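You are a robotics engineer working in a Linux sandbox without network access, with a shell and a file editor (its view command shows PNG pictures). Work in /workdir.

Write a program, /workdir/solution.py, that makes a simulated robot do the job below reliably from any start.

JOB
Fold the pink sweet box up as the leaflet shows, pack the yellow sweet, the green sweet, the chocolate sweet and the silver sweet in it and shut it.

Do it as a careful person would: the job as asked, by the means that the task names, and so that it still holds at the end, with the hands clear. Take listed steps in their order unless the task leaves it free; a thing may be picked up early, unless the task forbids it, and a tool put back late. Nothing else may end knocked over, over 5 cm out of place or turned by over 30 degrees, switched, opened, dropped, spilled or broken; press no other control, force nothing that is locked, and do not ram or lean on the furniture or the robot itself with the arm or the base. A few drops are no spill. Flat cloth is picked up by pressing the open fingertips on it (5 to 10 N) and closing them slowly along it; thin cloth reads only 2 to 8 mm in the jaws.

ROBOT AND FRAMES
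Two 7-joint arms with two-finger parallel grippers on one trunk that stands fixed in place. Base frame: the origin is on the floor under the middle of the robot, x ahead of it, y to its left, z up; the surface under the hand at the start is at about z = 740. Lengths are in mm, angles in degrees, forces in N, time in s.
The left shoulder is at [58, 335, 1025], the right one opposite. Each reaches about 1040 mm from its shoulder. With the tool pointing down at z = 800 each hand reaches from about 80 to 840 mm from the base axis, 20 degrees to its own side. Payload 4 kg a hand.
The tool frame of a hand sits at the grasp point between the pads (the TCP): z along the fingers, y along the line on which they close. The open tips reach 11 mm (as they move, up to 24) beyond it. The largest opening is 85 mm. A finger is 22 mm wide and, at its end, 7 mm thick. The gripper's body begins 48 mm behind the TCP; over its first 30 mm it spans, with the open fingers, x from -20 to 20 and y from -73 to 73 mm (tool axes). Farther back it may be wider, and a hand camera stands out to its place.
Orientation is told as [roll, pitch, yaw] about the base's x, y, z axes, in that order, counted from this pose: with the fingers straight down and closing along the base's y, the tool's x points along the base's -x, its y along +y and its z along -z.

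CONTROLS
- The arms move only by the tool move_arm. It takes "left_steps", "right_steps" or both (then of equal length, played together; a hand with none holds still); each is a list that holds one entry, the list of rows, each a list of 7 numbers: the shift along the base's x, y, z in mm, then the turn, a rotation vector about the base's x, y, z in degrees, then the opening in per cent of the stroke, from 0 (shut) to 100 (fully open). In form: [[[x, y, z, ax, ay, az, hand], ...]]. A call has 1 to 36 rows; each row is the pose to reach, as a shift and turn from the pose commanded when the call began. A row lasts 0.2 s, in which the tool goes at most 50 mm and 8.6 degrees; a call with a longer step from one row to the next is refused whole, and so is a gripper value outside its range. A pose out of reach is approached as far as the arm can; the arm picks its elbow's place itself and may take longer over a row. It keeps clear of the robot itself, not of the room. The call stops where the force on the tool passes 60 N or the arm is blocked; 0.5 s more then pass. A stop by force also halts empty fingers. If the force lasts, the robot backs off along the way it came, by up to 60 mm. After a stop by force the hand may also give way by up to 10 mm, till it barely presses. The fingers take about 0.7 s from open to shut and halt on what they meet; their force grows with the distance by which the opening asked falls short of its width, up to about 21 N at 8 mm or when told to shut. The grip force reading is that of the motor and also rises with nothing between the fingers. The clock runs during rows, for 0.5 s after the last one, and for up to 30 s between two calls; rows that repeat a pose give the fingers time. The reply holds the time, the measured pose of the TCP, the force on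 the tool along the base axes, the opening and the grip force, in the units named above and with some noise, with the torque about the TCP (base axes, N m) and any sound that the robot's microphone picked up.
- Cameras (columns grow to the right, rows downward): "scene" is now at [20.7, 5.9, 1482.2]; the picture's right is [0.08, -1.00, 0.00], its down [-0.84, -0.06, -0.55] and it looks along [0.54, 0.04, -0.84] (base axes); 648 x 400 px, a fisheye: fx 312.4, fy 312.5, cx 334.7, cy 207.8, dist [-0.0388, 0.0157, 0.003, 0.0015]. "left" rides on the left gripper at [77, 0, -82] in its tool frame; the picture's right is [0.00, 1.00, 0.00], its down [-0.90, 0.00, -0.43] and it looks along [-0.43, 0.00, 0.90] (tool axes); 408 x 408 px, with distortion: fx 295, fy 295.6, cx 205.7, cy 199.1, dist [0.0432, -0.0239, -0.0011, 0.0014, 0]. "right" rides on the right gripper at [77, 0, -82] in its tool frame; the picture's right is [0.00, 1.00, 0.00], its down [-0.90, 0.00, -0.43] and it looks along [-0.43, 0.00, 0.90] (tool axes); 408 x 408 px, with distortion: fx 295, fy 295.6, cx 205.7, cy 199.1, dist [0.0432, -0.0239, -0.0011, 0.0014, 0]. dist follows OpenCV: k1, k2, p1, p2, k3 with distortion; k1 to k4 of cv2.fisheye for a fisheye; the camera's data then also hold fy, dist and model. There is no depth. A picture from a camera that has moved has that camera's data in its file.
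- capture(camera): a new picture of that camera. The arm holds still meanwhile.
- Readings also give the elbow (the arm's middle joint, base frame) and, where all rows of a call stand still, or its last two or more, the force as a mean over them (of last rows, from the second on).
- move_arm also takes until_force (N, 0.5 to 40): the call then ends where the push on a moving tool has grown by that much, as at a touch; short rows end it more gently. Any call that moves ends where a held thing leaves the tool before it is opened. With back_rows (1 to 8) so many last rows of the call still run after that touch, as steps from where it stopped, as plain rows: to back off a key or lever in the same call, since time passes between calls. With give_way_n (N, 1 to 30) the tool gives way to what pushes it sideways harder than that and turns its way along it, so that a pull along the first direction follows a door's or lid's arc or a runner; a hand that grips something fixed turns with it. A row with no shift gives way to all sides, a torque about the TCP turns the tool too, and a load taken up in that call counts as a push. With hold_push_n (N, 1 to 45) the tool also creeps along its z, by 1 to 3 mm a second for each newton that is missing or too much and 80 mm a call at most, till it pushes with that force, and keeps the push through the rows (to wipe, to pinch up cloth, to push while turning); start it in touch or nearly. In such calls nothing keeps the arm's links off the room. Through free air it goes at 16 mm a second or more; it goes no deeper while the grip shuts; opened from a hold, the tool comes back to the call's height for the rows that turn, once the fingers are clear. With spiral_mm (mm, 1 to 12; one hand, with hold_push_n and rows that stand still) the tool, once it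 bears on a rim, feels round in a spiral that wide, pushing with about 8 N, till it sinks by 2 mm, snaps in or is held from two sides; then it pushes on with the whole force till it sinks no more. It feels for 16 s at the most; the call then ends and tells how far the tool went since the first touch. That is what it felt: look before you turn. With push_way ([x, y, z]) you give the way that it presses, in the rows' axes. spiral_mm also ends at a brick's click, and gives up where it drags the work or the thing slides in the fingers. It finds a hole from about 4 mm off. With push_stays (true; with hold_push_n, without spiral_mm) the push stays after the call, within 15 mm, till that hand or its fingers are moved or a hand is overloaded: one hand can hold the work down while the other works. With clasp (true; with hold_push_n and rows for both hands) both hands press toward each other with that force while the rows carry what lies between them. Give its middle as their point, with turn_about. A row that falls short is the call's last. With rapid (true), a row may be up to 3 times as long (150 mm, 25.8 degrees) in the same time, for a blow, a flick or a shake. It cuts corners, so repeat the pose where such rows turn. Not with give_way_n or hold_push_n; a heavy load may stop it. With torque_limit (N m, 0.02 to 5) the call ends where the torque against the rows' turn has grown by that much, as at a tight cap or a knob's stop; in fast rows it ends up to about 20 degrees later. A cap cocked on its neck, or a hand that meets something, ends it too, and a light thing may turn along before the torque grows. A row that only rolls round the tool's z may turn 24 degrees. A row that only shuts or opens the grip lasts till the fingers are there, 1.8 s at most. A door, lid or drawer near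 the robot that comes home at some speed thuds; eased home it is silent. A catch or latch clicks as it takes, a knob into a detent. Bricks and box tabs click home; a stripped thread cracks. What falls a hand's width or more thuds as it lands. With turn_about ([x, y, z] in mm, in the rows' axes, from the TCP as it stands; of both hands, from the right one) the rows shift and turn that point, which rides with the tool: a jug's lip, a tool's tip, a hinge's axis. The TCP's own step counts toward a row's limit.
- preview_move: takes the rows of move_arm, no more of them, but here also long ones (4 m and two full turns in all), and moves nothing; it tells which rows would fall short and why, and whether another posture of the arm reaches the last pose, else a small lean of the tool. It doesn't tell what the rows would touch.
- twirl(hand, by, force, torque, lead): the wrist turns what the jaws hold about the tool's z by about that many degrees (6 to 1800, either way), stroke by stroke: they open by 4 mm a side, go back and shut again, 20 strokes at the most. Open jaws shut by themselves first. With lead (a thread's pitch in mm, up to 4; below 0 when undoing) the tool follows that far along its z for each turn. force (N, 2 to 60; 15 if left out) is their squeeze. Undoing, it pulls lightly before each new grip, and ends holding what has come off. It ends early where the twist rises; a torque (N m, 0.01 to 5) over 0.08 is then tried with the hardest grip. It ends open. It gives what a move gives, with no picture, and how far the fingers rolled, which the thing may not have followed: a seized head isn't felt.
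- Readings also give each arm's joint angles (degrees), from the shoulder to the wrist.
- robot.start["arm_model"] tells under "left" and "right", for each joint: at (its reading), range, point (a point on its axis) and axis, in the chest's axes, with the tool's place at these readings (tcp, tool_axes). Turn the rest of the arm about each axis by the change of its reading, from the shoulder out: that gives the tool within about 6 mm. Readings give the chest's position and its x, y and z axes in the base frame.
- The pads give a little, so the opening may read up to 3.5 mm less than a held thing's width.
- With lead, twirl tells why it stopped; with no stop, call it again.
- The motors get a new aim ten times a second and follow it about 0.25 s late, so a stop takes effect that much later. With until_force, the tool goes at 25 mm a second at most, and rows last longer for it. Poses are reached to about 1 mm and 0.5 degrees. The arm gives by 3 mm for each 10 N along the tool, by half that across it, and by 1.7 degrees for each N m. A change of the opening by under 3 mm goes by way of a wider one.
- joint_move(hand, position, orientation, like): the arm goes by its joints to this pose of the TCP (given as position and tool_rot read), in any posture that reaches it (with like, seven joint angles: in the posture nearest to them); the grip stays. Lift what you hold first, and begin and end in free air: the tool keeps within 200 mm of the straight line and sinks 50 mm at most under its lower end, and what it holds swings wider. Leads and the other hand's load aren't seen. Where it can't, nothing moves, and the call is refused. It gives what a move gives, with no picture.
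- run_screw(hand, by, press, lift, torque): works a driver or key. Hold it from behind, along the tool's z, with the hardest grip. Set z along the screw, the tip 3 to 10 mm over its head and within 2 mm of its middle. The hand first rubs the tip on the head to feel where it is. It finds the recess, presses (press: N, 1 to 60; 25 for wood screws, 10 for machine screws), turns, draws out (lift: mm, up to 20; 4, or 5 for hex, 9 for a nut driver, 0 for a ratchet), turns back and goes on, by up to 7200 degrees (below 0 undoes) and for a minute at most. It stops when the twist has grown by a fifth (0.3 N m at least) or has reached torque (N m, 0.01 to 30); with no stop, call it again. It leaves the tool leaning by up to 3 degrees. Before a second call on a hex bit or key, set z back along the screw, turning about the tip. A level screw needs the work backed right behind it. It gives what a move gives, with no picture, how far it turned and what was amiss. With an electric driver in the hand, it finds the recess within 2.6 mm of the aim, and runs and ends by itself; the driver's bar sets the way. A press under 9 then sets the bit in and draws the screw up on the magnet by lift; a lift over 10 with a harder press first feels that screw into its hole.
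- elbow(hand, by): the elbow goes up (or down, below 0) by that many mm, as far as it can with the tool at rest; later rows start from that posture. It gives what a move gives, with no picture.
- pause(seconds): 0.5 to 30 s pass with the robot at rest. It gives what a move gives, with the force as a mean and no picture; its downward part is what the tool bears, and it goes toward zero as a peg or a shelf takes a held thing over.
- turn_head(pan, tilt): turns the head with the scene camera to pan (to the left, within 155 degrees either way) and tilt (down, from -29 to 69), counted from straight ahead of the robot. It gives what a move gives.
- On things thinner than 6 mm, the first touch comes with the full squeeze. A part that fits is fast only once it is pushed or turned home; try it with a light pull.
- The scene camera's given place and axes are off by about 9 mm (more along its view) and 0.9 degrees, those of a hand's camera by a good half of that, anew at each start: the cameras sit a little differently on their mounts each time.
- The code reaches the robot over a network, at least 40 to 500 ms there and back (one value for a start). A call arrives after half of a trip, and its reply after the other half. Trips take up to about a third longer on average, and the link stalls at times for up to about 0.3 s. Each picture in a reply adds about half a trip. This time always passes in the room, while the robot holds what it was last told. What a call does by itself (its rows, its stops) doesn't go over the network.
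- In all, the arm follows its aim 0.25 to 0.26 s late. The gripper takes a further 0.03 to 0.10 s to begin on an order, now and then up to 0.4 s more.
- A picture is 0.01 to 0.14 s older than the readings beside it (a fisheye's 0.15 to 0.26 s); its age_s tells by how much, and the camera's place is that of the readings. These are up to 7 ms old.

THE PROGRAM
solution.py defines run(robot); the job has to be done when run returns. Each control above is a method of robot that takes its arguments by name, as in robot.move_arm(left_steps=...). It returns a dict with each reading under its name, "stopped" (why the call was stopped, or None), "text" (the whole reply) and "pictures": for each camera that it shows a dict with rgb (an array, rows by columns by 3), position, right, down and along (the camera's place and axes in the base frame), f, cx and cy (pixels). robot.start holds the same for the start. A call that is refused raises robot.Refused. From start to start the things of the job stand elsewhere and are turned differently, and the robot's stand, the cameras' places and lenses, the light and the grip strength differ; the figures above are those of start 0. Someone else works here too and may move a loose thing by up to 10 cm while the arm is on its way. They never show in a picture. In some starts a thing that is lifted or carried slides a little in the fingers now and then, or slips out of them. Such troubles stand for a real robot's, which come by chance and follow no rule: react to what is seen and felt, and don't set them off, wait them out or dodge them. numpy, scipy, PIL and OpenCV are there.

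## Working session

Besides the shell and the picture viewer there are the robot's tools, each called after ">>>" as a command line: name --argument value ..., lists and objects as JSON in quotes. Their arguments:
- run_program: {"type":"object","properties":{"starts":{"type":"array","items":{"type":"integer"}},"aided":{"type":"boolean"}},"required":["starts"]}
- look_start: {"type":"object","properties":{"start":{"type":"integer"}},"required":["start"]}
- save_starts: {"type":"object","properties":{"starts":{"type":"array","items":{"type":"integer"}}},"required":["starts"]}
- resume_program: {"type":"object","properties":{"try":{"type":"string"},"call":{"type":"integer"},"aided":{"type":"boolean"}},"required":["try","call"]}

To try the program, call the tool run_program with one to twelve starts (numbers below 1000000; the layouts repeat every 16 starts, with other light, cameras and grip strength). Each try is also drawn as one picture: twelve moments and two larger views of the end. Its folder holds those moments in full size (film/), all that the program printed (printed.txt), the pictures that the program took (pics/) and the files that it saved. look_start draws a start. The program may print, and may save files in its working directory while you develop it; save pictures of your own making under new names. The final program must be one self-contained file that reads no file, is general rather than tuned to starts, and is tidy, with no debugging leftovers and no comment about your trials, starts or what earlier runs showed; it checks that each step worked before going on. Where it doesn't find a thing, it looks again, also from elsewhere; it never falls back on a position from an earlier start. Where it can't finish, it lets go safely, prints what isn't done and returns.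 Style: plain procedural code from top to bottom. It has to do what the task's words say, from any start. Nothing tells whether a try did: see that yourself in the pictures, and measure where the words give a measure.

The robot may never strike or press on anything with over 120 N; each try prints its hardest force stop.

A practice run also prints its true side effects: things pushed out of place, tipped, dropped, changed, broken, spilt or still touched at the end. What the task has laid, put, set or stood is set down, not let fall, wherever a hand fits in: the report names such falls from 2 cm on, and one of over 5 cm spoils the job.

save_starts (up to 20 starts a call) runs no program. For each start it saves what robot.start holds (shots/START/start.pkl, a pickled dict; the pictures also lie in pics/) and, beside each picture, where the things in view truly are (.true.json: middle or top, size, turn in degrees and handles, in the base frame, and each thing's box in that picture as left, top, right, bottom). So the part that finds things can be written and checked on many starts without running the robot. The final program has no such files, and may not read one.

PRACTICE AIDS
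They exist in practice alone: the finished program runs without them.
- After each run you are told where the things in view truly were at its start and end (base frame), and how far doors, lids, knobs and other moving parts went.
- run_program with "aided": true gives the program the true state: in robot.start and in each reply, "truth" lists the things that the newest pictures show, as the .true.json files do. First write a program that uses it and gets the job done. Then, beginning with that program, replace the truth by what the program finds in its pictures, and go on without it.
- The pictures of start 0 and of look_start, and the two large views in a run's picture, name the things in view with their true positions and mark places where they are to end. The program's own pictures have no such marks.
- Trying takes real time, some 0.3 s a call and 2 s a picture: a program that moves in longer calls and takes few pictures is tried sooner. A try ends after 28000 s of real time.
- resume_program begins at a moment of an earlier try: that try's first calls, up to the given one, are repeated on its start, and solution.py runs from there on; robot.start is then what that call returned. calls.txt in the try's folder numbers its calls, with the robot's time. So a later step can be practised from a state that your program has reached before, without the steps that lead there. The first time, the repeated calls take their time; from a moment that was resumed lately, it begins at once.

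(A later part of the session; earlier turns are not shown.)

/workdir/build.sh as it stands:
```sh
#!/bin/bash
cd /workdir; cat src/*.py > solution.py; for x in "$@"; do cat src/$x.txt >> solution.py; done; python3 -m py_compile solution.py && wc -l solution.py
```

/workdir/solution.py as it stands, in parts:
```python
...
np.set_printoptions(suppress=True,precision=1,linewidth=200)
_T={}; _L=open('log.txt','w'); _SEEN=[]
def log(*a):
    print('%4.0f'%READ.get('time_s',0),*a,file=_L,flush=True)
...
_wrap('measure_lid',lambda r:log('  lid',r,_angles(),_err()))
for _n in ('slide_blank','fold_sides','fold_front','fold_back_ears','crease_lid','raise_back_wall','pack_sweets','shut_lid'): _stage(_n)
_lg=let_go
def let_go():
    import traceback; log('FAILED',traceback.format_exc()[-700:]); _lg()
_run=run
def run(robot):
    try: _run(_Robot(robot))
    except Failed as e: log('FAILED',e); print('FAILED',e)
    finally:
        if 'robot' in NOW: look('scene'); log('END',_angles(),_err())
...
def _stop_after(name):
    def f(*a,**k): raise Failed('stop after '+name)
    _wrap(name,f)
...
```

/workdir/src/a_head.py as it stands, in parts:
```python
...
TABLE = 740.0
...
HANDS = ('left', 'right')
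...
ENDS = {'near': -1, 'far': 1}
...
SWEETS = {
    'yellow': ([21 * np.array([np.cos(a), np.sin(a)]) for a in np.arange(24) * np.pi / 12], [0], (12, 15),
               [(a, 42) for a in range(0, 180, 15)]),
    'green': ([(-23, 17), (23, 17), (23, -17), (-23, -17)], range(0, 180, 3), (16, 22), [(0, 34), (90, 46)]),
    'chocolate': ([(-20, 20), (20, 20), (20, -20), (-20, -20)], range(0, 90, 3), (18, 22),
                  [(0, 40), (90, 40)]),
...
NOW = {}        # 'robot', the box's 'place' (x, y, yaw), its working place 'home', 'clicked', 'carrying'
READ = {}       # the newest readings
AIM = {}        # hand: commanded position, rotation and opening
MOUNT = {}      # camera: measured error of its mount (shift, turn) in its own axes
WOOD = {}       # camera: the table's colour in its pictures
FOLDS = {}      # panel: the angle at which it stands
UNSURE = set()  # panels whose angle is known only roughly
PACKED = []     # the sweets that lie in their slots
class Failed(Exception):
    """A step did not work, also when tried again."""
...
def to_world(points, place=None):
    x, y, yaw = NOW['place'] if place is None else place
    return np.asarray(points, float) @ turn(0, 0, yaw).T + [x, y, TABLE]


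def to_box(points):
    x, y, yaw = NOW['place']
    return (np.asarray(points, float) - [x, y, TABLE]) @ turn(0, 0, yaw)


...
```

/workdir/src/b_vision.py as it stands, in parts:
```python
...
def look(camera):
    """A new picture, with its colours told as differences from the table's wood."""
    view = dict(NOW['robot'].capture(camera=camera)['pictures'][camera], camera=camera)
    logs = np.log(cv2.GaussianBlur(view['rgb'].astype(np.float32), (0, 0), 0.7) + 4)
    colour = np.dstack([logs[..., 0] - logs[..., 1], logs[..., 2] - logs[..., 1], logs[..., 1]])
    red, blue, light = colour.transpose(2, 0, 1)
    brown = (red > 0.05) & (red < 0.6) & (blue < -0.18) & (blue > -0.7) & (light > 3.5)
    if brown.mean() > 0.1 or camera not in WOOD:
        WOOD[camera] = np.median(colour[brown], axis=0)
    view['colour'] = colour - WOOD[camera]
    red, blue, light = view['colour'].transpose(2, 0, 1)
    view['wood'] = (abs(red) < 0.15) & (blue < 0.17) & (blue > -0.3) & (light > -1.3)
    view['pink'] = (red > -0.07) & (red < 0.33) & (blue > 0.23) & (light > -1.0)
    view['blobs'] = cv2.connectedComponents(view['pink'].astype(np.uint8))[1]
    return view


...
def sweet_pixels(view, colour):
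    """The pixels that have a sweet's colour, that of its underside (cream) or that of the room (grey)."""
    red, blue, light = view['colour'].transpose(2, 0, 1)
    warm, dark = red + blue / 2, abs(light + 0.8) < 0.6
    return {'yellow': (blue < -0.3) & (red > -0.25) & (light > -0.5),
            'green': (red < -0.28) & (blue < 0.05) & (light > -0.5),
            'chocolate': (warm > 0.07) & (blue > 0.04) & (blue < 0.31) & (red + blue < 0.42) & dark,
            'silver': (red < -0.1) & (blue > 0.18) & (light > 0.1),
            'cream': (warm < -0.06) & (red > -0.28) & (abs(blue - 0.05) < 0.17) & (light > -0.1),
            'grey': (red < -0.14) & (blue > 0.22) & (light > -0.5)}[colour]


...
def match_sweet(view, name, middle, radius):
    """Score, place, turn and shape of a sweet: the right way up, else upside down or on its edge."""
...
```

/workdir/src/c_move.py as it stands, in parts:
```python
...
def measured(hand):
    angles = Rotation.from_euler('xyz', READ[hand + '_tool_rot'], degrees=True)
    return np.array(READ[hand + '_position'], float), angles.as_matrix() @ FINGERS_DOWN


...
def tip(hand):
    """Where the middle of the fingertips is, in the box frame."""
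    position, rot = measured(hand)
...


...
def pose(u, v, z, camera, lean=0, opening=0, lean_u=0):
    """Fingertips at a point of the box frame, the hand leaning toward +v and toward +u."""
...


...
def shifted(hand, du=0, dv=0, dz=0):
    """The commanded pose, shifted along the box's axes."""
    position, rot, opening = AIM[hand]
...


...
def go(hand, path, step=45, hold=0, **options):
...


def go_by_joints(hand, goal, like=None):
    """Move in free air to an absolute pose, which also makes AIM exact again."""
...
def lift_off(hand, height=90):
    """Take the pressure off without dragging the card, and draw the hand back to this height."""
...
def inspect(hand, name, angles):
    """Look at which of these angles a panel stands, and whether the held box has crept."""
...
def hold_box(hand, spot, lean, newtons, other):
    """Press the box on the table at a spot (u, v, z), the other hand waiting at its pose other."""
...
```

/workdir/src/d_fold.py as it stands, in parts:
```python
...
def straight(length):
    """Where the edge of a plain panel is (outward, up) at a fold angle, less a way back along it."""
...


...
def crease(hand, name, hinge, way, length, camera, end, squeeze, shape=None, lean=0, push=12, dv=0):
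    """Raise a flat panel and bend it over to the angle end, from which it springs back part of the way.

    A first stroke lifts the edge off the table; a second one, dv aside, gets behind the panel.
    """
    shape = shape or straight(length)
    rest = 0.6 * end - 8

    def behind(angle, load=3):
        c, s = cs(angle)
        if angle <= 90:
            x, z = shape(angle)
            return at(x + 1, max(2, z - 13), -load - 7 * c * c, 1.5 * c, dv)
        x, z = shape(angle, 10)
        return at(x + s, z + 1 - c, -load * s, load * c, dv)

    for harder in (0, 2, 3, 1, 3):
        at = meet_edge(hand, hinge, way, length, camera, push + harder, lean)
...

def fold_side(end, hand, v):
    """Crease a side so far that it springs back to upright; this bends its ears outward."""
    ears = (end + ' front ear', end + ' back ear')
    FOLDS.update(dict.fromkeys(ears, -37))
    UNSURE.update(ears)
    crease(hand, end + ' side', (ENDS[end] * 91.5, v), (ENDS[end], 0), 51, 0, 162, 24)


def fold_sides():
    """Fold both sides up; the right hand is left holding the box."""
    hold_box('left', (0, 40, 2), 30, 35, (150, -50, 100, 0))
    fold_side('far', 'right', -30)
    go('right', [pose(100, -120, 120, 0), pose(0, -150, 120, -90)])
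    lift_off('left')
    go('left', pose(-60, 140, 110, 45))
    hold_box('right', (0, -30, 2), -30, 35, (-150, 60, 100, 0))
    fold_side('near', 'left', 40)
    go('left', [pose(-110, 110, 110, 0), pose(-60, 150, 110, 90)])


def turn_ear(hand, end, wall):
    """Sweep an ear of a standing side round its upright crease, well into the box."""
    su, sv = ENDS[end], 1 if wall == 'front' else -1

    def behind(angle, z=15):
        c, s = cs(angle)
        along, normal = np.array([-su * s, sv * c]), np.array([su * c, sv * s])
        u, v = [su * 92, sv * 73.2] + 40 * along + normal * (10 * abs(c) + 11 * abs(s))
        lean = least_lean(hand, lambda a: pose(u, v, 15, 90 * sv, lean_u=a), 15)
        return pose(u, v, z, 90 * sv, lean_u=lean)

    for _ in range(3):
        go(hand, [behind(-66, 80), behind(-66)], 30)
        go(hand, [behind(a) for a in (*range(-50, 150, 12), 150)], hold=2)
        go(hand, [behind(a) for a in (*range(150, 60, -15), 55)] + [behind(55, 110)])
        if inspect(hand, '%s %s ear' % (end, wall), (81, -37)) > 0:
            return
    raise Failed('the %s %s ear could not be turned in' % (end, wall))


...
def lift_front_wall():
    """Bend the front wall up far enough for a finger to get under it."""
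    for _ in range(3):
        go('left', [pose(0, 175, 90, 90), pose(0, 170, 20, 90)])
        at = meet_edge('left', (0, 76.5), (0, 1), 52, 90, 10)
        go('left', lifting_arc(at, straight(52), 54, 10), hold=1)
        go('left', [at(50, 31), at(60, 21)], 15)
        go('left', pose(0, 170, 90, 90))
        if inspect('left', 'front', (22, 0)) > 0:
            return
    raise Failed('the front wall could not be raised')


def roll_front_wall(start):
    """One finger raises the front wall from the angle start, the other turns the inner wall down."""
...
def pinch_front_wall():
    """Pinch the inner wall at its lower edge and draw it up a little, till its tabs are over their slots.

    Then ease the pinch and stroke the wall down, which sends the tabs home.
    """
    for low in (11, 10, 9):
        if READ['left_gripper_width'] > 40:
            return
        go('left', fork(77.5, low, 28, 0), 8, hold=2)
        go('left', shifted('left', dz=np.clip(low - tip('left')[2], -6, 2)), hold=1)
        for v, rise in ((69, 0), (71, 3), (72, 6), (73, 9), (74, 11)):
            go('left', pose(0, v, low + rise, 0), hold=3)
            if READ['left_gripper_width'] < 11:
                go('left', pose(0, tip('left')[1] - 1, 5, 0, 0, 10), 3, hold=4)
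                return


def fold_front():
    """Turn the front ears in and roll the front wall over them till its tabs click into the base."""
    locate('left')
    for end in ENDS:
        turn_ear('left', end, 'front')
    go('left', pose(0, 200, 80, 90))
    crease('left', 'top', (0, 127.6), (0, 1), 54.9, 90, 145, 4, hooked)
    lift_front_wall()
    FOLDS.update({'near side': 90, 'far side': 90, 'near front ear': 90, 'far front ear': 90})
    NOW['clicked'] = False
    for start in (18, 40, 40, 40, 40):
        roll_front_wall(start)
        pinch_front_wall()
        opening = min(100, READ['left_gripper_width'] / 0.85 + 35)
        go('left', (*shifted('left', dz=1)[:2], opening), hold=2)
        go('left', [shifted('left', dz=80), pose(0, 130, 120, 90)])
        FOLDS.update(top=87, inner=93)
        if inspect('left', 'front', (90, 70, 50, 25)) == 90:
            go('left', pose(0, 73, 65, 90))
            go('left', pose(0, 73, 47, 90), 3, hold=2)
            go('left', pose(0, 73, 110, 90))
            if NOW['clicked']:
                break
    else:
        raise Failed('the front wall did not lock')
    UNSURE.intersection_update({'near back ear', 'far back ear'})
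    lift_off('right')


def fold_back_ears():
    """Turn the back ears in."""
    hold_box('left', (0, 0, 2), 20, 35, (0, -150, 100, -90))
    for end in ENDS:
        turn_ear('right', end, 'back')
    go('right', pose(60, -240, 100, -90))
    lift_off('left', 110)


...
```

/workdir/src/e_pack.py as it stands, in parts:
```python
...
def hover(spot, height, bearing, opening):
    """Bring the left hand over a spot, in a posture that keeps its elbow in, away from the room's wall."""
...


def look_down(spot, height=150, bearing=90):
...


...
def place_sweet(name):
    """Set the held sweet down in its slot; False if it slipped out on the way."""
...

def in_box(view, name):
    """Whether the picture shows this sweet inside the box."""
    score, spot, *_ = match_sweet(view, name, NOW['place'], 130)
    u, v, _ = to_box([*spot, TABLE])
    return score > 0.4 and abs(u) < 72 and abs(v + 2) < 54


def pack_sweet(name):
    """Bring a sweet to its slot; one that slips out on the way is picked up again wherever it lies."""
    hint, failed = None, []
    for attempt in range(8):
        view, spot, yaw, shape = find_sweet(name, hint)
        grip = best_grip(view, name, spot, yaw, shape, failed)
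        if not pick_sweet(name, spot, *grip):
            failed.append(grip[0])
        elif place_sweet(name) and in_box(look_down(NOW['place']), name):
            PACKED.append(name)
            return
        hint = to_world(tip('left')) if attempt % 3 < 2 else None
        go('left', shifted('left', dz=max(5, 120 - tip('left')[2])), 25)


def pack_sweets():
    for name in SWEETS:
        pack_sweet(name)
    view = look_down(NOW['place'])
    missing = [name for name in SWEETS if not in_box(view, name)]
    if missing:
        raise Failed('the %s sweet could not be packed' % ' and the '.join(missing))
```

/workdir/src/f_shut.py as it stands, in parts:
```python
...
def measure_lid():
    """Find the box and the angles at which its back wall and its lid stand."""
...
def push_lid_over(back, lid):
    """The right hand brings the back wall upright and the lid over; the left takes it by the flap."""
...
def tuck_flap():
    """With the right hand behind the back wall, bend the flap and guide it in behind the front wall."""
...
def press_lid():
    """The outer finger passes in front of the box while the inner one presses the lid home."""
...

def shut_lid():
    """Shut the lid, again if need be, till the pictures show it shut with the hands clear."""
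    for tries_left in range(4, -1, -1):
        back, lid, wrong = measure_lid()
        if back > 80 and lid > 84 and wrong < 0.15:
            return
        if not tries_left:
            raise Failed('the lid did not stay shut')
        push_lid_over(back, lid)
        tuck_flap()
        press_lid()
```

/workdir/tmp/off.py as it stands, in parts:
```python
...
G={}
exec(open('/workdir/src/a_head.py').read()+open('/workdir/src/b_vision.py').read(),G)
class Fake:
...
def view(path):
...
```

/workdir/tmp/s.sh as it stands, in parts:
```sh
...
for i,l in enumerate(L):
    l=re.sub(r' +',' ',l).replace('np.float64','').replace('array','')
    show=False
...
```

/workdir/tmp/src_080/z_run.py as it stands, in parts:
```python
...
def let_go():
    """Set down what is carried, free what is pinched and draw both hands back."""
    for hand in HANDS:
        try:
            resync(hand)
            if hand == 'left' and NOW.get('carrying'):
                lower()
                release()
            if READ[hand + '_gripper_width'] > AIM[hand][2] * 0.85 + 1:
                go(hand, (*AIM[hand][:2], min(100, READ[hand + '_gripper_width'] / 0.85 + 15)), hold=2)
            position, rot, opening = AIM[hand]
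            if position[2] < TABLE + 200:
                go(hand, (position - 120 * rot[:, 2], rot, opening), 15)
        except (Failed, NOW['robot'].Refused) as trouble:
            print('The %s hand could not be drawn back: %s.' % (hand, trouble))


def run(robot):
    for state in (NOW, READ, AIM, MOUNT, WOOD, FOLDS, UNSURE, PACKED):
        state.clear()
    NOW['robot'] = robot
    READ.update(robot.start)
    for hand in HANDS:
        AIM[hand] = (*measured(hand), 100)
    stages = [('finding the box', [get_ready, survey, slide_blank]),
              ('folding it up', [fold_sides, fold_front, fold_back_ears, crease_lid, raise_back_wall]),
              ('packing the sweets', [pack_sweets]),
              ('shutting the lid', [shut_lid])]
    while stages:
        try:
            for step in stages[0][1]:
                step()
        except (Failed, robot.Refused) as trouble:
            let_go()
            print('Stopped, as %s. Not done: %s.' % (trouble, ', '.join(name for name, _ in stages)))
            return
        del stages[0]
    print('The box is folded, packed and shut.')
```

>>> save_starts --starts '[64,65,66,67,68,69,70,71,72,73,74,75,76,77,78,79,80,81,82,83]'

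```text
shots/64: start.pkl, pics/000_scene.true.json, pics/000_right.true.json, pics/000_left.true.json
shots/65: start.pkl, pics/000_scene.true.json, pics/000_right.true.json, pics/000_left.true.json
shots/66: start.pkl, pics/000_scene.true.json, pics/000_right.true.json, pics/000_left.true.json
shots/67: start.pkl, pics/000_scene.true.json, pics/000_right.true.json, pics/000_left.true.json
shots/68: start.pkl, pics/000_scene.true.json, pics/000_right.true.json, pics/000_left.true.json
shots/69: start.pkl, pics/000_scene.true.json, pics/000_right.true.json, pics/000_left.true.json
shots/70: start.pkl, pics/000_scene.true.json, pics/000_right.true.json, pics/000_left.true.json
shots/71: start.pkl, pics/000_scene.true.json, pics/000_right.true.json, pics/000_left.true.json
shots/72: start.pkl, pics/000_scene.true.json, pics/000_right.true.json, pics/000_left.true.json
shots/73: start.pkl, pics/000_scene.true.json, pics/000_right.true.json, pics/000_left.true.json
shots/74: start.pkl, pics/000_scene.true.json, pics/000_right.true.json, pics/000_left.true.json
shots/75: start.pkl, pics/000_scene.true.json, pics/000_right.true.json, pics/000_left.true.json
shots/76: start.pkl, pics/000_scene.true.json, pics/000_right.true.json, pics/000_left.true.json
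shots/77: start.pkl, pics/000_scene.true.json, pics/000_right.true.json, pics/000_left.true.json
shots/78: start.pkl, pics/000_scene.true.json, pics/000_right.true.json, pics/000_left.true.json
shots/79: start.pkl, pics/000_scene.true.json, pics/000_right.true.json, pics/000_left.true.json
shots/80: start.pkl, pics/000_scene.true.json, pics/000_right.true.json, pics/000_left.true.json
shots/81: start.pkl, pics/000_scene.true.json, pics/000_right.true.json, pics/000_left.true.json
shots/82: start.pkl, pics/000_scene.true.json, pics/000_right.true.json, pics/000_left.true.json
shots/83: start.pkl, pics/000_scene.true.json, pics/000_right.true.json, pics/000_left.true.json
```

>>> save_starts --starts '[84,85,86,87,88,89,90,91,92,93,94,95,96,97,98,99,100,101,102,103]'

```text
shots/84: start.pkl, pics/000_scene.true.json, pics/000_right.true.json, pics/000_left.true.json
shots/85: start.pkl, pics/000_scene.true.json, pics/000_right.true.json, pics/000_left.true.json
shots/86: start.pkl, pics/000_scene.true.json, pics/000_right.true.json, pics/000_left.true.json
shots/87: start.pkl, pics/000_scene.true.json, pics/000_right.true.json, pics/000_left.true.json
shots/88: start.pkl, pics/000_scene.true.json, pics/000_right.true.json, pics/000_left.true.json
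shots/89: start.pkl, pics/000_scene.true.json, pics/000_right.true.json, pics/000_left.true.json
shots/90: start.pkl, pics/000_scene.true.json, pics/000_right.true.json, pics/000_left.true.json
shots/91: start.pkl, pics/000_scene.true.json, pics/000_right.true.json, pics/000_left.true.json
shots/92: start.pkl, pics/000_scene.true.json, pics/000_right.true.json, pics/000_left.true.json
shots/93: start.pkl, pics/000_scene.true.json, pics/000_right.true.json, pics/000_left.true.json
shots/94: start.pkl, pics/000_scene.true.json, pics/000_right.true.json, pics/000_left.true.json
shots/95: start.pkl, pics/000_scene.true.json, pics/000_right.true.json, pics/000_left.true.json
shots/96: start.pkl, pics/000_scene.true.json, pics/000_right.true.json, pics/000_left.true.json
shots/97: start.pkl, pics/000_scene.true.json, pics/000_right.true.json, pics/000_left.true.json
shots/98: start.pkl, pics/000_scene.true.json, pics/000_right.true.json, pics/000_left.true.json
shots/99: start.pkl, pics/000_scene.true.json, pics/000_right.true.json, pics/000_left.true.json
shots/100: start.pkl, pics/000_scene.true.json, pics/000_right.true.json, pics/000_left.true.json
shots/101: start.pkl, pics/000_scene.true.json, pics/000_right.true.json, pics/000_left.true.json
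shots/102: start.pkl, pics/000_scene.true.json, pics/000_right.true.json, pics/000_left.true.json
shots/103: start.pkl, pics/000_scene.true.json, pics/000_right.true.json, pics/000_left.true.json
```

```bash
cd /workdir && cat > tmp/expo.py <<'E'
exec(open('/workdir/tmp/off.py').read())
import os
rows=[]
for i in sorted(int(x) for x in os.listdir('/workdir/shots')):
    r=[i]
    for cam in ('scene','left','right'):
        G['WOOD'].clear()
        v=view(f'/workdir/shots/{i}/pics/000_{cam}.png')
        w=v['wood']
        r+=list(np.median(v['rgb'][w],axis=0))+[w.mean()*100]
    rows.append(r)
R=np.array(rows); np.save('/workdir/tmp/expo.npy',R)
for k,cam in enumerate(('scene','left','right')):
    g=R[:,2+4*k]; o=np.argsort(g)
    print(cam,'G pct',np.percentile(g,[0,5,25,50,75,90,95,100]))
    print('  dark',[(int(R[j,0]),*R[j,1+4*k:5+4*k].astype(int).tolist()) for j in o[:4]])
    print('  bright',[(int(R[j,0]),*R[j,1+4*k:5+4*k].astype(int).tolist()) for j in o[-9:]])
print(R[R[:,0]==25])
E
python3 tmp/expo.py
```

```text
scene G pct [ 70.   77.   86.8  92.   99.2 106.  108.2 114. ]
  dark [(38, 95, 70, 48, 19), (74, 95, 75, 54, 17), (47, 98, 76, 51, 21), (6, 98, 76, 51, 18)]
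  bright [(37, 140, 107, 74, 22), (100, 138, 107, 73, 19), (89, 137, 107, 72, 22), (10, 133, 108, 77, 20), (4, 142, 109, 71, 19), (13, 146, 110, 76, 20), (36, 144, 113, 80, 22), (82, 142, 113, 79, 19), (7, 148, 114, 78, 22)]
left G pct [ 71.   78.5  86.   93.  101.2 108.  115.8 217. ]
  dark [(74, 91, 71, 52, 51), (3, 96, 74, 52, 65), (24, 93, 74, 53, 54), (75, 95, 76, 54, 58)]
  bright [(14, 132, 108, 77, 66), (87, 138, 111, 83, 65), (4, 143, 112, 74, 74), (100, 148, 115, 77, 65), (32, 151, 118, 83, 64), (34, 152, 120, 91, 58), (61, 164, 131, 93, 75), (76, 160, 133, 99, 66), (25, 253, 217, 158, 47)]
right G pct [ 66.   74.8  84.   92.   99.  105.5 113.8 121. ]
  dark [(29, 86, 66, 47, 17), (35, 89, 70, 48, 21), (31, 87, 73, 58, 31), (52, 92, 73, 51, 30)]
  bright [(48, 135, 107, 75, 41), (1, 134, 108, 78, 34), (14, 138, 112, 82, 27), (100, 142, 113, 76, 19), (82, 137, 116, 83, 32), (45, 137, 117, 87, 33), (44, 146, 118, 82, 34), (96, 153, 120, 84, 29), (8, 156, 121, 87, 27)]
[[ 25.  105.   82.   58.   23.1 253.  217.  158.   47.8 100.   75.   51.   33.6]]
```

```bash
cd /workdir && python3 - <<'E'
import cv2,numpy as np
im=[cv2.resize(cv2.imread(f'shots/{i}/pics/000_left.png'),(300,300)) for i in (25,9,41,57,61,76,34,74)]
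cv2.imwrite('tmp/a.png',np.vstack([np.hstack(im[:4]),np.hstack(im[4:])]))
import glob
for f in sorted(glob.glob('runs/082_start25/pics/*left.png'))[::5]:
    a=cv2.imread(f); print(f[-12:],int(a.mean()),int((a.min(2)>250).mean()*100),end=' | ')
print()
for f in sorted(glob.glob('runs/082_start24/pics/*left.png'))[::5]:
    a=cv2.imread(f); print(f[-12:],int(a.mean()),int((a.min(2)>250).mean()*100),end=' | ')
E
cat shots/25/pics/000_left.json | tr -d ' \n'
```

```text
000_left.png 198 14 | 034_left.png 166 7 | 089_left.png 172 11 | 135_left.png 174 3 | 211_left.png 162 4 | 248_left.png 173 17 | 281_left.png 186 15 | 
000_left.png 77 0 | 034_left.png 71 0 | 089_left.png 78 0 | 137_left.png 77 0 | 214_left.png 77 0 | 251_left.png 77 0 | 276_left.png 69 0 | 303_left.png 71 0 | 328_left.png 74 0 | 353_left.png 83 0 | {"position":[363.5,133.4,1146.3],"right":[-0.0011,1.0,-0.0006],"down":[0.9029,0.0013,0.4299],"along":[0.4299,-0.0001,-0.9029],"f":295.0,"cx":205.7,"cy":199.1,"fy":295.6,"dist":[0.0432,-0.0239,-0.0011,0.0014,0],"model":"radial","age_s":0.039}
```

View /workdir/tmp/a.png

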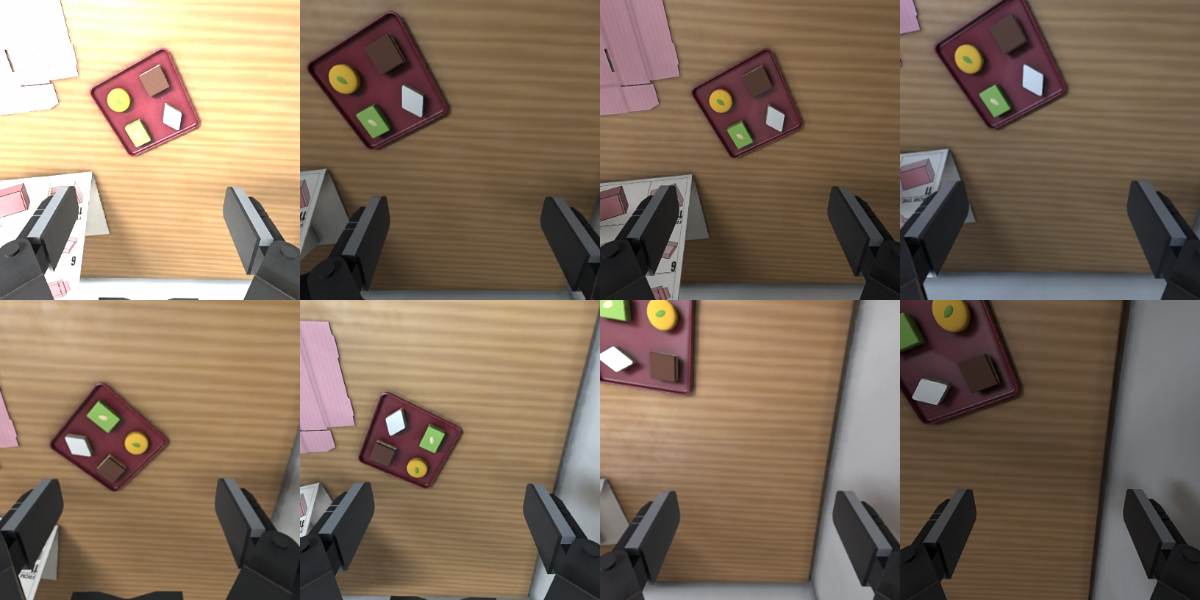

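```bash
cd /workdir
grep -h "  lid (88" runs/0{69,70,79,82}*/log.txt | sed -E 's/np.float64//; s/ (fw|iw|[lr][a-z]+w|[lr]s|wt|[lr][bf]e)=[0-9]+//g' | cut -c1-90 | head -30; cat > tmp/sc.py <<'E'
exec(open('/workdir/tmp/off.py').read())
import re,os,ast
for d in sorted(glob.glob('/workdir/runs/079_*')+glob.glob('/workdir/runs/082_*')+glob.glob('/workdir/runs/069_*')):
    L=open(d+'/log.txt').read()
    if 'shut_lid' not in L: continue
    G['MOUNT'].clear(); G['MOUNT'].update({k:np.array(v) for k,v in ast.literal_eval(re.search(r"\{'left.*\}",L)[0]).items()})
    home=np.array([float(x) for x in re.search(r'home \[(.*?)\]',L)[1].split()])
    fs=sorted(glob.glob(d+'/pics/*.png')); names=[f[:-4].split('_')[-1] for f in fs]
    i=max(k for k in range(len(fs)) if names[k-1:k+4]==['left','left','scene','left','right'])
    G['WOOD'].clear(); G['NOW']['place']=home
    G['FOLDS'].update({'front':90,'top':87,'inner':93,'back':24,'flap':51,**{e+' '+n:a for e in G['ENDS'] for n,a in (('side',90),('front ear',90),('back ear',81),('wing',93))}})
    vs=[view(f) for f in fs[i+1:i+4]]
    G['NOW']['place']=G['fit_box'](vs,home,(30,12,6))[0]
    j=[k for k in range(len(fs)) if names[k-1:k+3]==['scene','right','left','left']][-1]-1
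    out=[]
    for v in (vs[0],view(fs[j])):
        for n in G['SWEETS']:
            G['PACKED'][:]=[m for m in G['SWEETS'] if m!=n]
            s,p,*_=G['match_sweet'](v,n,G['NOW']['place'],130)
            out.append('%.2f/%3.0f'%(s,np.linalg.norm(G['to_box']([*p,740])[:2]-G['SLOTS'][n])))
        out.append('|')
    print(d[-11:],*out)
E
python3 tmp/sc.py
```

```text
 630   lid (88, 90, (0.05953139739438595)) bw=88 l=93 lf=86 [0.7 0.9 0.3]
 602   lid (88, 94, (0.0538937663481211)) bw=88 l=94 lf=84 [1.4 0.6 0.1]
 628   lid (88, 94, (0.06592483728742389)) bw=88 l=95 lf=83 [1.2 1.6 0.8]
 602   lid (88, 94, (0.06314962226841758)) bw=88 l=95 lf=85 [2.1 1.1 0.3]
 678   lid (88, 94, (0.059381161838313365)) bw=88 l=94 lf=86 [1.2 1.5 0. ]
 724   lid (88, 94, (0.05954432318590848)) bw=88 l=95 lf=85 [1.  2.  1.5]
 820   lid (88, 94, (0.055844511360525595)) bw=88 l=95 lf=85 [0.7 1.4 0.7]
 639   lid (88, 90, (0.053006953819506354)) bw=88 l=94 lf=85 [0.6 0.7 0. ]
 711   lid (88, 90, (0.06775762702902766)) bw=88 l=95 lf=84 [0.  3.9 2.5]
 592   lid (88, 94, (0.052943144673512986)) bw=88 l=94 lf=85 [0.3 1.8 0.6]
 612   lid (88, 94, (0.06578084816701124)) bw=88 l=94 lf=84 [0.6 1.7 0.1]
 755   lid (88, 90, (0.06091164770567816)) bw=88 l=94 lf=86 [0.6 2.8 0.9]
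 597   lid (88, 90, (0.05206302366022027)) bw=88 l=95 lf=84 [1.2 2.5 0.1]
 628   lid (88, 94, (0.05729247278543053)) bw=88 l=94 lf=84 [0.5 1.9 0.7]
 702   lid (88, 94, (0.0560368164591229)) bw=88 l=94 lf=84 [1.  2.8 1.4]
 641   lid (88, 94, (0.053593916497142305)) bw=88 l=94 lf=84 [1.6 0.7 0.3]
 755   lid (88, 90, (0.06116103191124931)) bw=88 l=94 lf=85 [-0.1  2.6  1.2]
 656   lid (88, 94, (0.06131999354526384)) bw=88 l=95 lf=85 [1.7 2.7 0.9]
 656   lid (88, 90, (0.055344136696993375)) bw=88 l=94 lf=84 [0.3 1.8 0.8]
/069_start0 0.76/  3 0.84/  1 0.79/  4 0.86/  2 | 0.00/ 45 0.00/ 45 0.17/ 59 0.00/ 42 |
/069_start4 0.74/  3 0.83/  4 0.80/  6 0.88/  4 | 0.00/ 45 0.00/ 45 0.20/128 0.00/ 42 |
/069_start5 0.73/  3 0.80/  2 0.87/  3 0.85/  3 | 0.00/ 45 0.00/ 45 0.21/ 62 0.00/ 42 |
/069_start6 0.74/  2 0.84/  1 0.80/  3 0.87/  4 | 0.00/ 45 0.00/ 45 0.20/128 0.00/ 42 |
/079_start0 0.75/  1 0.83/  4 0.82/  4 0.86/  6 | 0.00/ 45 0.00/ 45 0.16/ 62 0.00/ 42 |
079_start12 0.73/  1 0.85/  2 0.81/  6 0.86/  6 | 0.00/ 45 0.00/ 45 0.27/114 0.00/ 42 |
079_start14 0.71/  5 0.81/  5 0.80/  6 0.87/  6 | 0.00/ 45 0.00/ 45 0.20/ 61 0.00/ 42 |
/079_start8 0.70/  3 0.81/  1 0.82/  3 0.82/  2 | 0.00/ 45 0.00/ 45 0.19/ 60 0.04/ 88 |
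/079_start9 0.74/  3 0.82/  2 0.83/  6 0.87/  4 | 0.00/ 45 0.00/ 45 0.20/122 0.00/ 42 |
082_start22 0.74/  3 0.82/  2 0.83/  6 0.87/  4 | 0.00/ 45 0.00/ 45 0.21/201 0.00/ 42 |
082_start24 0.77/  5 0.81/  2 0.82/  4 0.85/  3 | 0.00/ 45 0.00/ 45 0.18/ 61 0.00/ 42 |
082_start26 0.72/  3 0.81/  2 0.83/  3 0.85/  4 | 0.00/ 45 0.00/ 45 0.19/ 51 0.00/ 42 |
082_start28 0.76/  5 0.84/  3 0.82/  7 0.84/  5 | 0.00/ 45 0.00/ 45 0.34/ 61 0.00/ 42 |
```

```bash
cd /workdir && cp -r src tmp/src_081 && python3 - <<'E'
def sub(p, pairs):
    s=open(p).read()
    for a,b in pairs:
        assert s.count(a)==1,(p,a,s.count(a))
        s=s.replace(a,b)
    open(p,'w').write(s)
def between(p,a,b):
    s=open(p).read(); i=s.index(a); return s[i:s.index(b,i)] if b else s[i:]

sub('src/b_vision.py',[
("""    view['wood'] = (abs(red) < 0.15) & (blue < 0.17) & (blue > -0.3) & (light > -1.3)
    view['pink'] = (red > -0.07) & (red < 0.33) & (blue > 0.23) & (light > -1.0)
""","""    view['glare'] = view['rgb'].min(axis=2) > 235
    view['wood'] = (abs(red) < 0.15) & (blue < 0.17) & (blue > -0.3) & (light > -1.3)
    view['pink'] = (red > -0.07) & (red < 0.33) & (blue > 0.23) & (light > -1.0)
"""),
("""            'grey': (red < -0.14) & (blue > 0.22) & (light > -0.5)}[colour]""",
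 """            'grey': (red < -0.14) & (blue > 0.22) & (light > -0.5) & (view['rgb'][..., 2] < 245)}[colour]"""),
("""    view['glare'] = view['rgb'].min(axis=2) > 235
""",""),
])

sub('src/d_fold.py',[
("""    shape = shape or straight(length)
    rest = 0.6 * end - 8
""","""    shape = shape or straight(length)
    rest = 0.6 * end - 8
    if FOLDS.get(name, 0) >= rest:
        return
"""),
(between('src/d_fold.py',"def fold_side(end","def turn_ear"),
'''def fold_side(end, hand, v):
    """Crease a side so far that it springs back to upright; this bends its ears outward."""
    ears = (end + ' front ear', end + ' back ear')
    FOLDS.update(dict.fromkeys(ears, -37))
    UNSURE.update(ears)
    crease(hand, end + ' side', (ENDS[end] * 91.5, v), (ENDS[end], 0), 51, 0, 162, 24)


def fold_far_side():
    hold_box('left', (0, 40, 2), 30, 35, (150, -50, 100, 0))
    fold_side('far', 'right', -30)
    go('right', [pose(100, -120, 120, 0), pose(0, -150, 120, -90)])
    lift_off('left')
    go('left', pose(-60, 140, 110, 45))


def fold_near_side():
    hold_box('right', (0, -30, 2), -30, 35, (-150, 60, 100, 0))
    fold_side('near', 'left', 40)
    go('left', [pose(-110, 110, 110, 0), pose(-60, 150, 110, 90)])
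    lift_off('right')


'''),
("""    su, sv = ENDS[end], 1 if wall == 'front' else -1

""","""    name, su, sv = '%s %s ear' % (end, wall), ENDS[end], 1 if wall == 'front' else -1
    if FOLDS[name] > 0:
        return

"""),
("""        if inspect(hand, '%s %s ear' % (end, wall), (81, -37)) > 0:
            return
    raise Failed('the %s %s ear could not be turned in' % (end, wall))
""","""        if inspect(hand, name, (81, -37)) > 0:
            return
    raise Failed('the %s could not be turned in' % name)
"""),
('''    """Bend the front wall up far enough for a finger to get under it."""
''','''    """Bend the front wall up far enough for a finger to get under it."""
    if FOLDS.get('front', 0) > 0:
        return
'''),
("""                go('left', pose(0, tip('left')[1] - 1, 5, 0, 0, 10), 3, hold=4)
                return
""","""                go('left', pose(0, tip('left')[1] - 1, 5, 0, 0, 10), 3, hold=4)
                return
        go('left', pose(0, 71, low, 0), 2, hold=1)
"""),
(between('src/d_fold.py',"def fold_front():","def fold_back_ears"),
'''def lock_front_wall():
    """Roll and pinch the front wall till it stands upright and its tabs have clicked into the base."""
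    FOLDS.update({'near side': 90, 'far side': 90, 'near front ear': 90, 'far front ear': 90})
    for tries_left in range(5, -1, -1):
        go('left', pose(0, 130, 120, 90))
        if inspect('left', 'front', (90, 70, 50, 25)) == 90:
            go('left', pose(0, 73, 65, 90))
            go('left', pose(0, 73, 47, 90), 3, hold=2)
            go('left', pose(0, 73, 110, 90))
            if NOW.get('clicked'):
                return
        if not tries_left:
            raise Failed('the front wall did not lock')
        NOW['clicked'] = False
        FOLDS.update(top=87, inner=93)
        roll_front_wall(18 if FOLDS['front'] < 40 else 40)
        pinch_front_wall()
        opening = min(100, READ['left_gripper_width'] / 0.85 + 35)
        go('left', (*shifted('left', dz=1)[:2], opening), hold=2)
        go('left', shifted('left', dz=80))


def fold_front():
    """Turn the front ears in, crease the wall top and roll the front wall over the ears."""
    hold_box('right', (0, -30, 2), -30, 35, (-60, 150, 110, 90))
    for end in ENDS:
        turn_ear('left', end, 'front')
    go('left', pose(0, 200, 80, 90))
    crease('left', 'top', (0, 127.6), (0, 1), 54.9, 90, 145, 4, hooked)
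    lift_front_wall()
    lock_front_wall()
    UNSURE.intersection_update({'near back ear', 'far back ear'})
    lift_off('right')


'''),
])

sub('src/e_pack.py',[
(between('src/e_pack.py',"def in_box(view","def pack_sweet(name)"),
'''def not_in_box(names):
    """Those of these sweets that neither the hand's camera nor the scene camera shows inside the box."""
    def shown(view, name):
        score, spot, *_ = match_sweet(view, name, NOW['place'], 130)
        u, v, _ = to_box([*spot, TABLE])
        return score > 0.45 and abs(u) < 72 and abs(v + 2) < 54

    view = look_down(NOW['place'])
    missing = [name for name in names if not shown(view, name)]
    if missing:
        hover(to_world([0, 150, 0]), 200, 90, 100)
        view = look('scene')
    return [name for name in missing if not shown(view, name)]


'''),
("""        elif place_sweet(name) and in_box(look_down(NOW['place']), name):
""","""        elif place_sweet(name) and not not_in_box([name]):
"""),
("""    for name in SWEETS:
        pack_sweet(name)
    view = look_down(NOW['place'])
    missing = [name for name in SWEETS if not in_box(view, name)]
    if missing:
""","""    for name in SWEETS:
        if name not in PACKED:
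            pack_sweet(name)
    missing = not_in_box(SWEETS)
    if missing:
        PACKED[:] = [name for name in SWEETS if name not in missing]
"""),
])
s=open('src/e_pack.py').read().replace('not_in_box','missing_in_box'); open('src/e_pack.py','w').write(s)

sub('src/f_shut.py',[
(between('src/f_shut.py',"def shut_lid():",None),
'''def seat_lid():
    """Press a lid that is all but shut down to its stop."""
    go('left', [pose(0, 130, 200, 90), pose(0, 50, 85, 90)])
    go('left', pose(0, 50, 45, 90), 3, hold=2)
    go('left', pose(0, 50, 100, 90), 5)


def shut_lid():
    """Shut the lid, again if need be, till the pictures show it shut with the hands clear."""
    wanted = 94
    for tries_left in range(4, -1, -1):
        back, lid, wrong = measure_lid()
        if back > 80 and lid >= wanted and wrong < 0.15:
            return
        if not tries_left:
            raise Failed('the lid did not stay shut')
        if back > 80:
            seat_lid()
            wanted = 86
        else:
            push_lid_over(back, lid)
            tuck_flap()
            press_lid()


'''),
])

sub('src/z_run.py',[
("""                go(hand, (position - 120 * rot[:, 2], rot, opening), 15)
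""","""                go(hand, (position - 120 * rot[:, 2], rot, opening), 15)
            go_by_joints(hand, AIM[hand])
"""),
(between('src/z_run.py',"def run(robot):",None),
'''def persist(step):
    """Do a step; after trouble let go and take it up again where it stands.  Gives the lasting trouble."""
    for _ in range(3):
        try:
            step()
            return None
        except (Failed, NOW['robot'].Refused) as error:
            trouble = str(error)
            let_go()
    return trouble


def run(robot):
    for state in (NOW, READ, AIM, MOUNT, WOOD, FOLDS, UNSURE, PACKED):
        state.clear()
    NOW['robot'] = robot
    READ.update(robot.start)
    for hand in HANDS:
        AIM[hand] = (*measured(hand), 100)
    stages = {'finding the box': [get_ready, survey, slide_blank],
              'folding it up': [fold_far_side, fold_near_side, fold_front, fold_back_ears, crease_lid,
                                raise_back_wall],
              'packing the sweets': [pack_sweets],
              'shutting the lid': [shut_lid]}
    for done, steps in enumerate(stages.values()):
        for step in steps:
            trouble = persist(step)
            if trouble:
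                print('Stopped, as %s. Not done: %s.' % (trouble, ', '.join(list(stages)[done:])))
                return
    print('The box is folded, packed and shut.')
'''),
])
sub('src/debug.txt',[
("'slide_blank','fold_sides',","'slide_blank','fold_far_side','fold_near_side',"),
("""    def f(*a,**k): raise Failed('stop after '+name)""","""    def f(*a,**k): raise _Stop('stop after '+name)"""),
("""    except Failed as e: log""","""    except (Failed,_Stop) as e: log"""),
("_T={}; _L=","class _Stop(Exception): pass\n_T={}; _L="),
("log('FAILED',traceback.format_exc()[-700:])","log('FAILED',[f.name for f in traceback.extract_tb(__import__('sys').exc_info()[2]) if f.name!='g'],__import__('sys').exc_info()[1])"),
])
E
./build.sh; awk 'length>110{print FILENAME":"FNR": "length}' src/*.py; tail -c 300 src/f_shut.py | cat -A | tail -5; head -3 src/z_run.py
```

```text
1218 solution.py
            push_lid_over(back, lid)$
            tuck_flap()$
            press_lid()$
$
$
# ---------------------------------------------------------------- the job

def let_go():
```

```bash
cd /workdir && ./build.sh debug x4
```

```text
1305 solution.py
```

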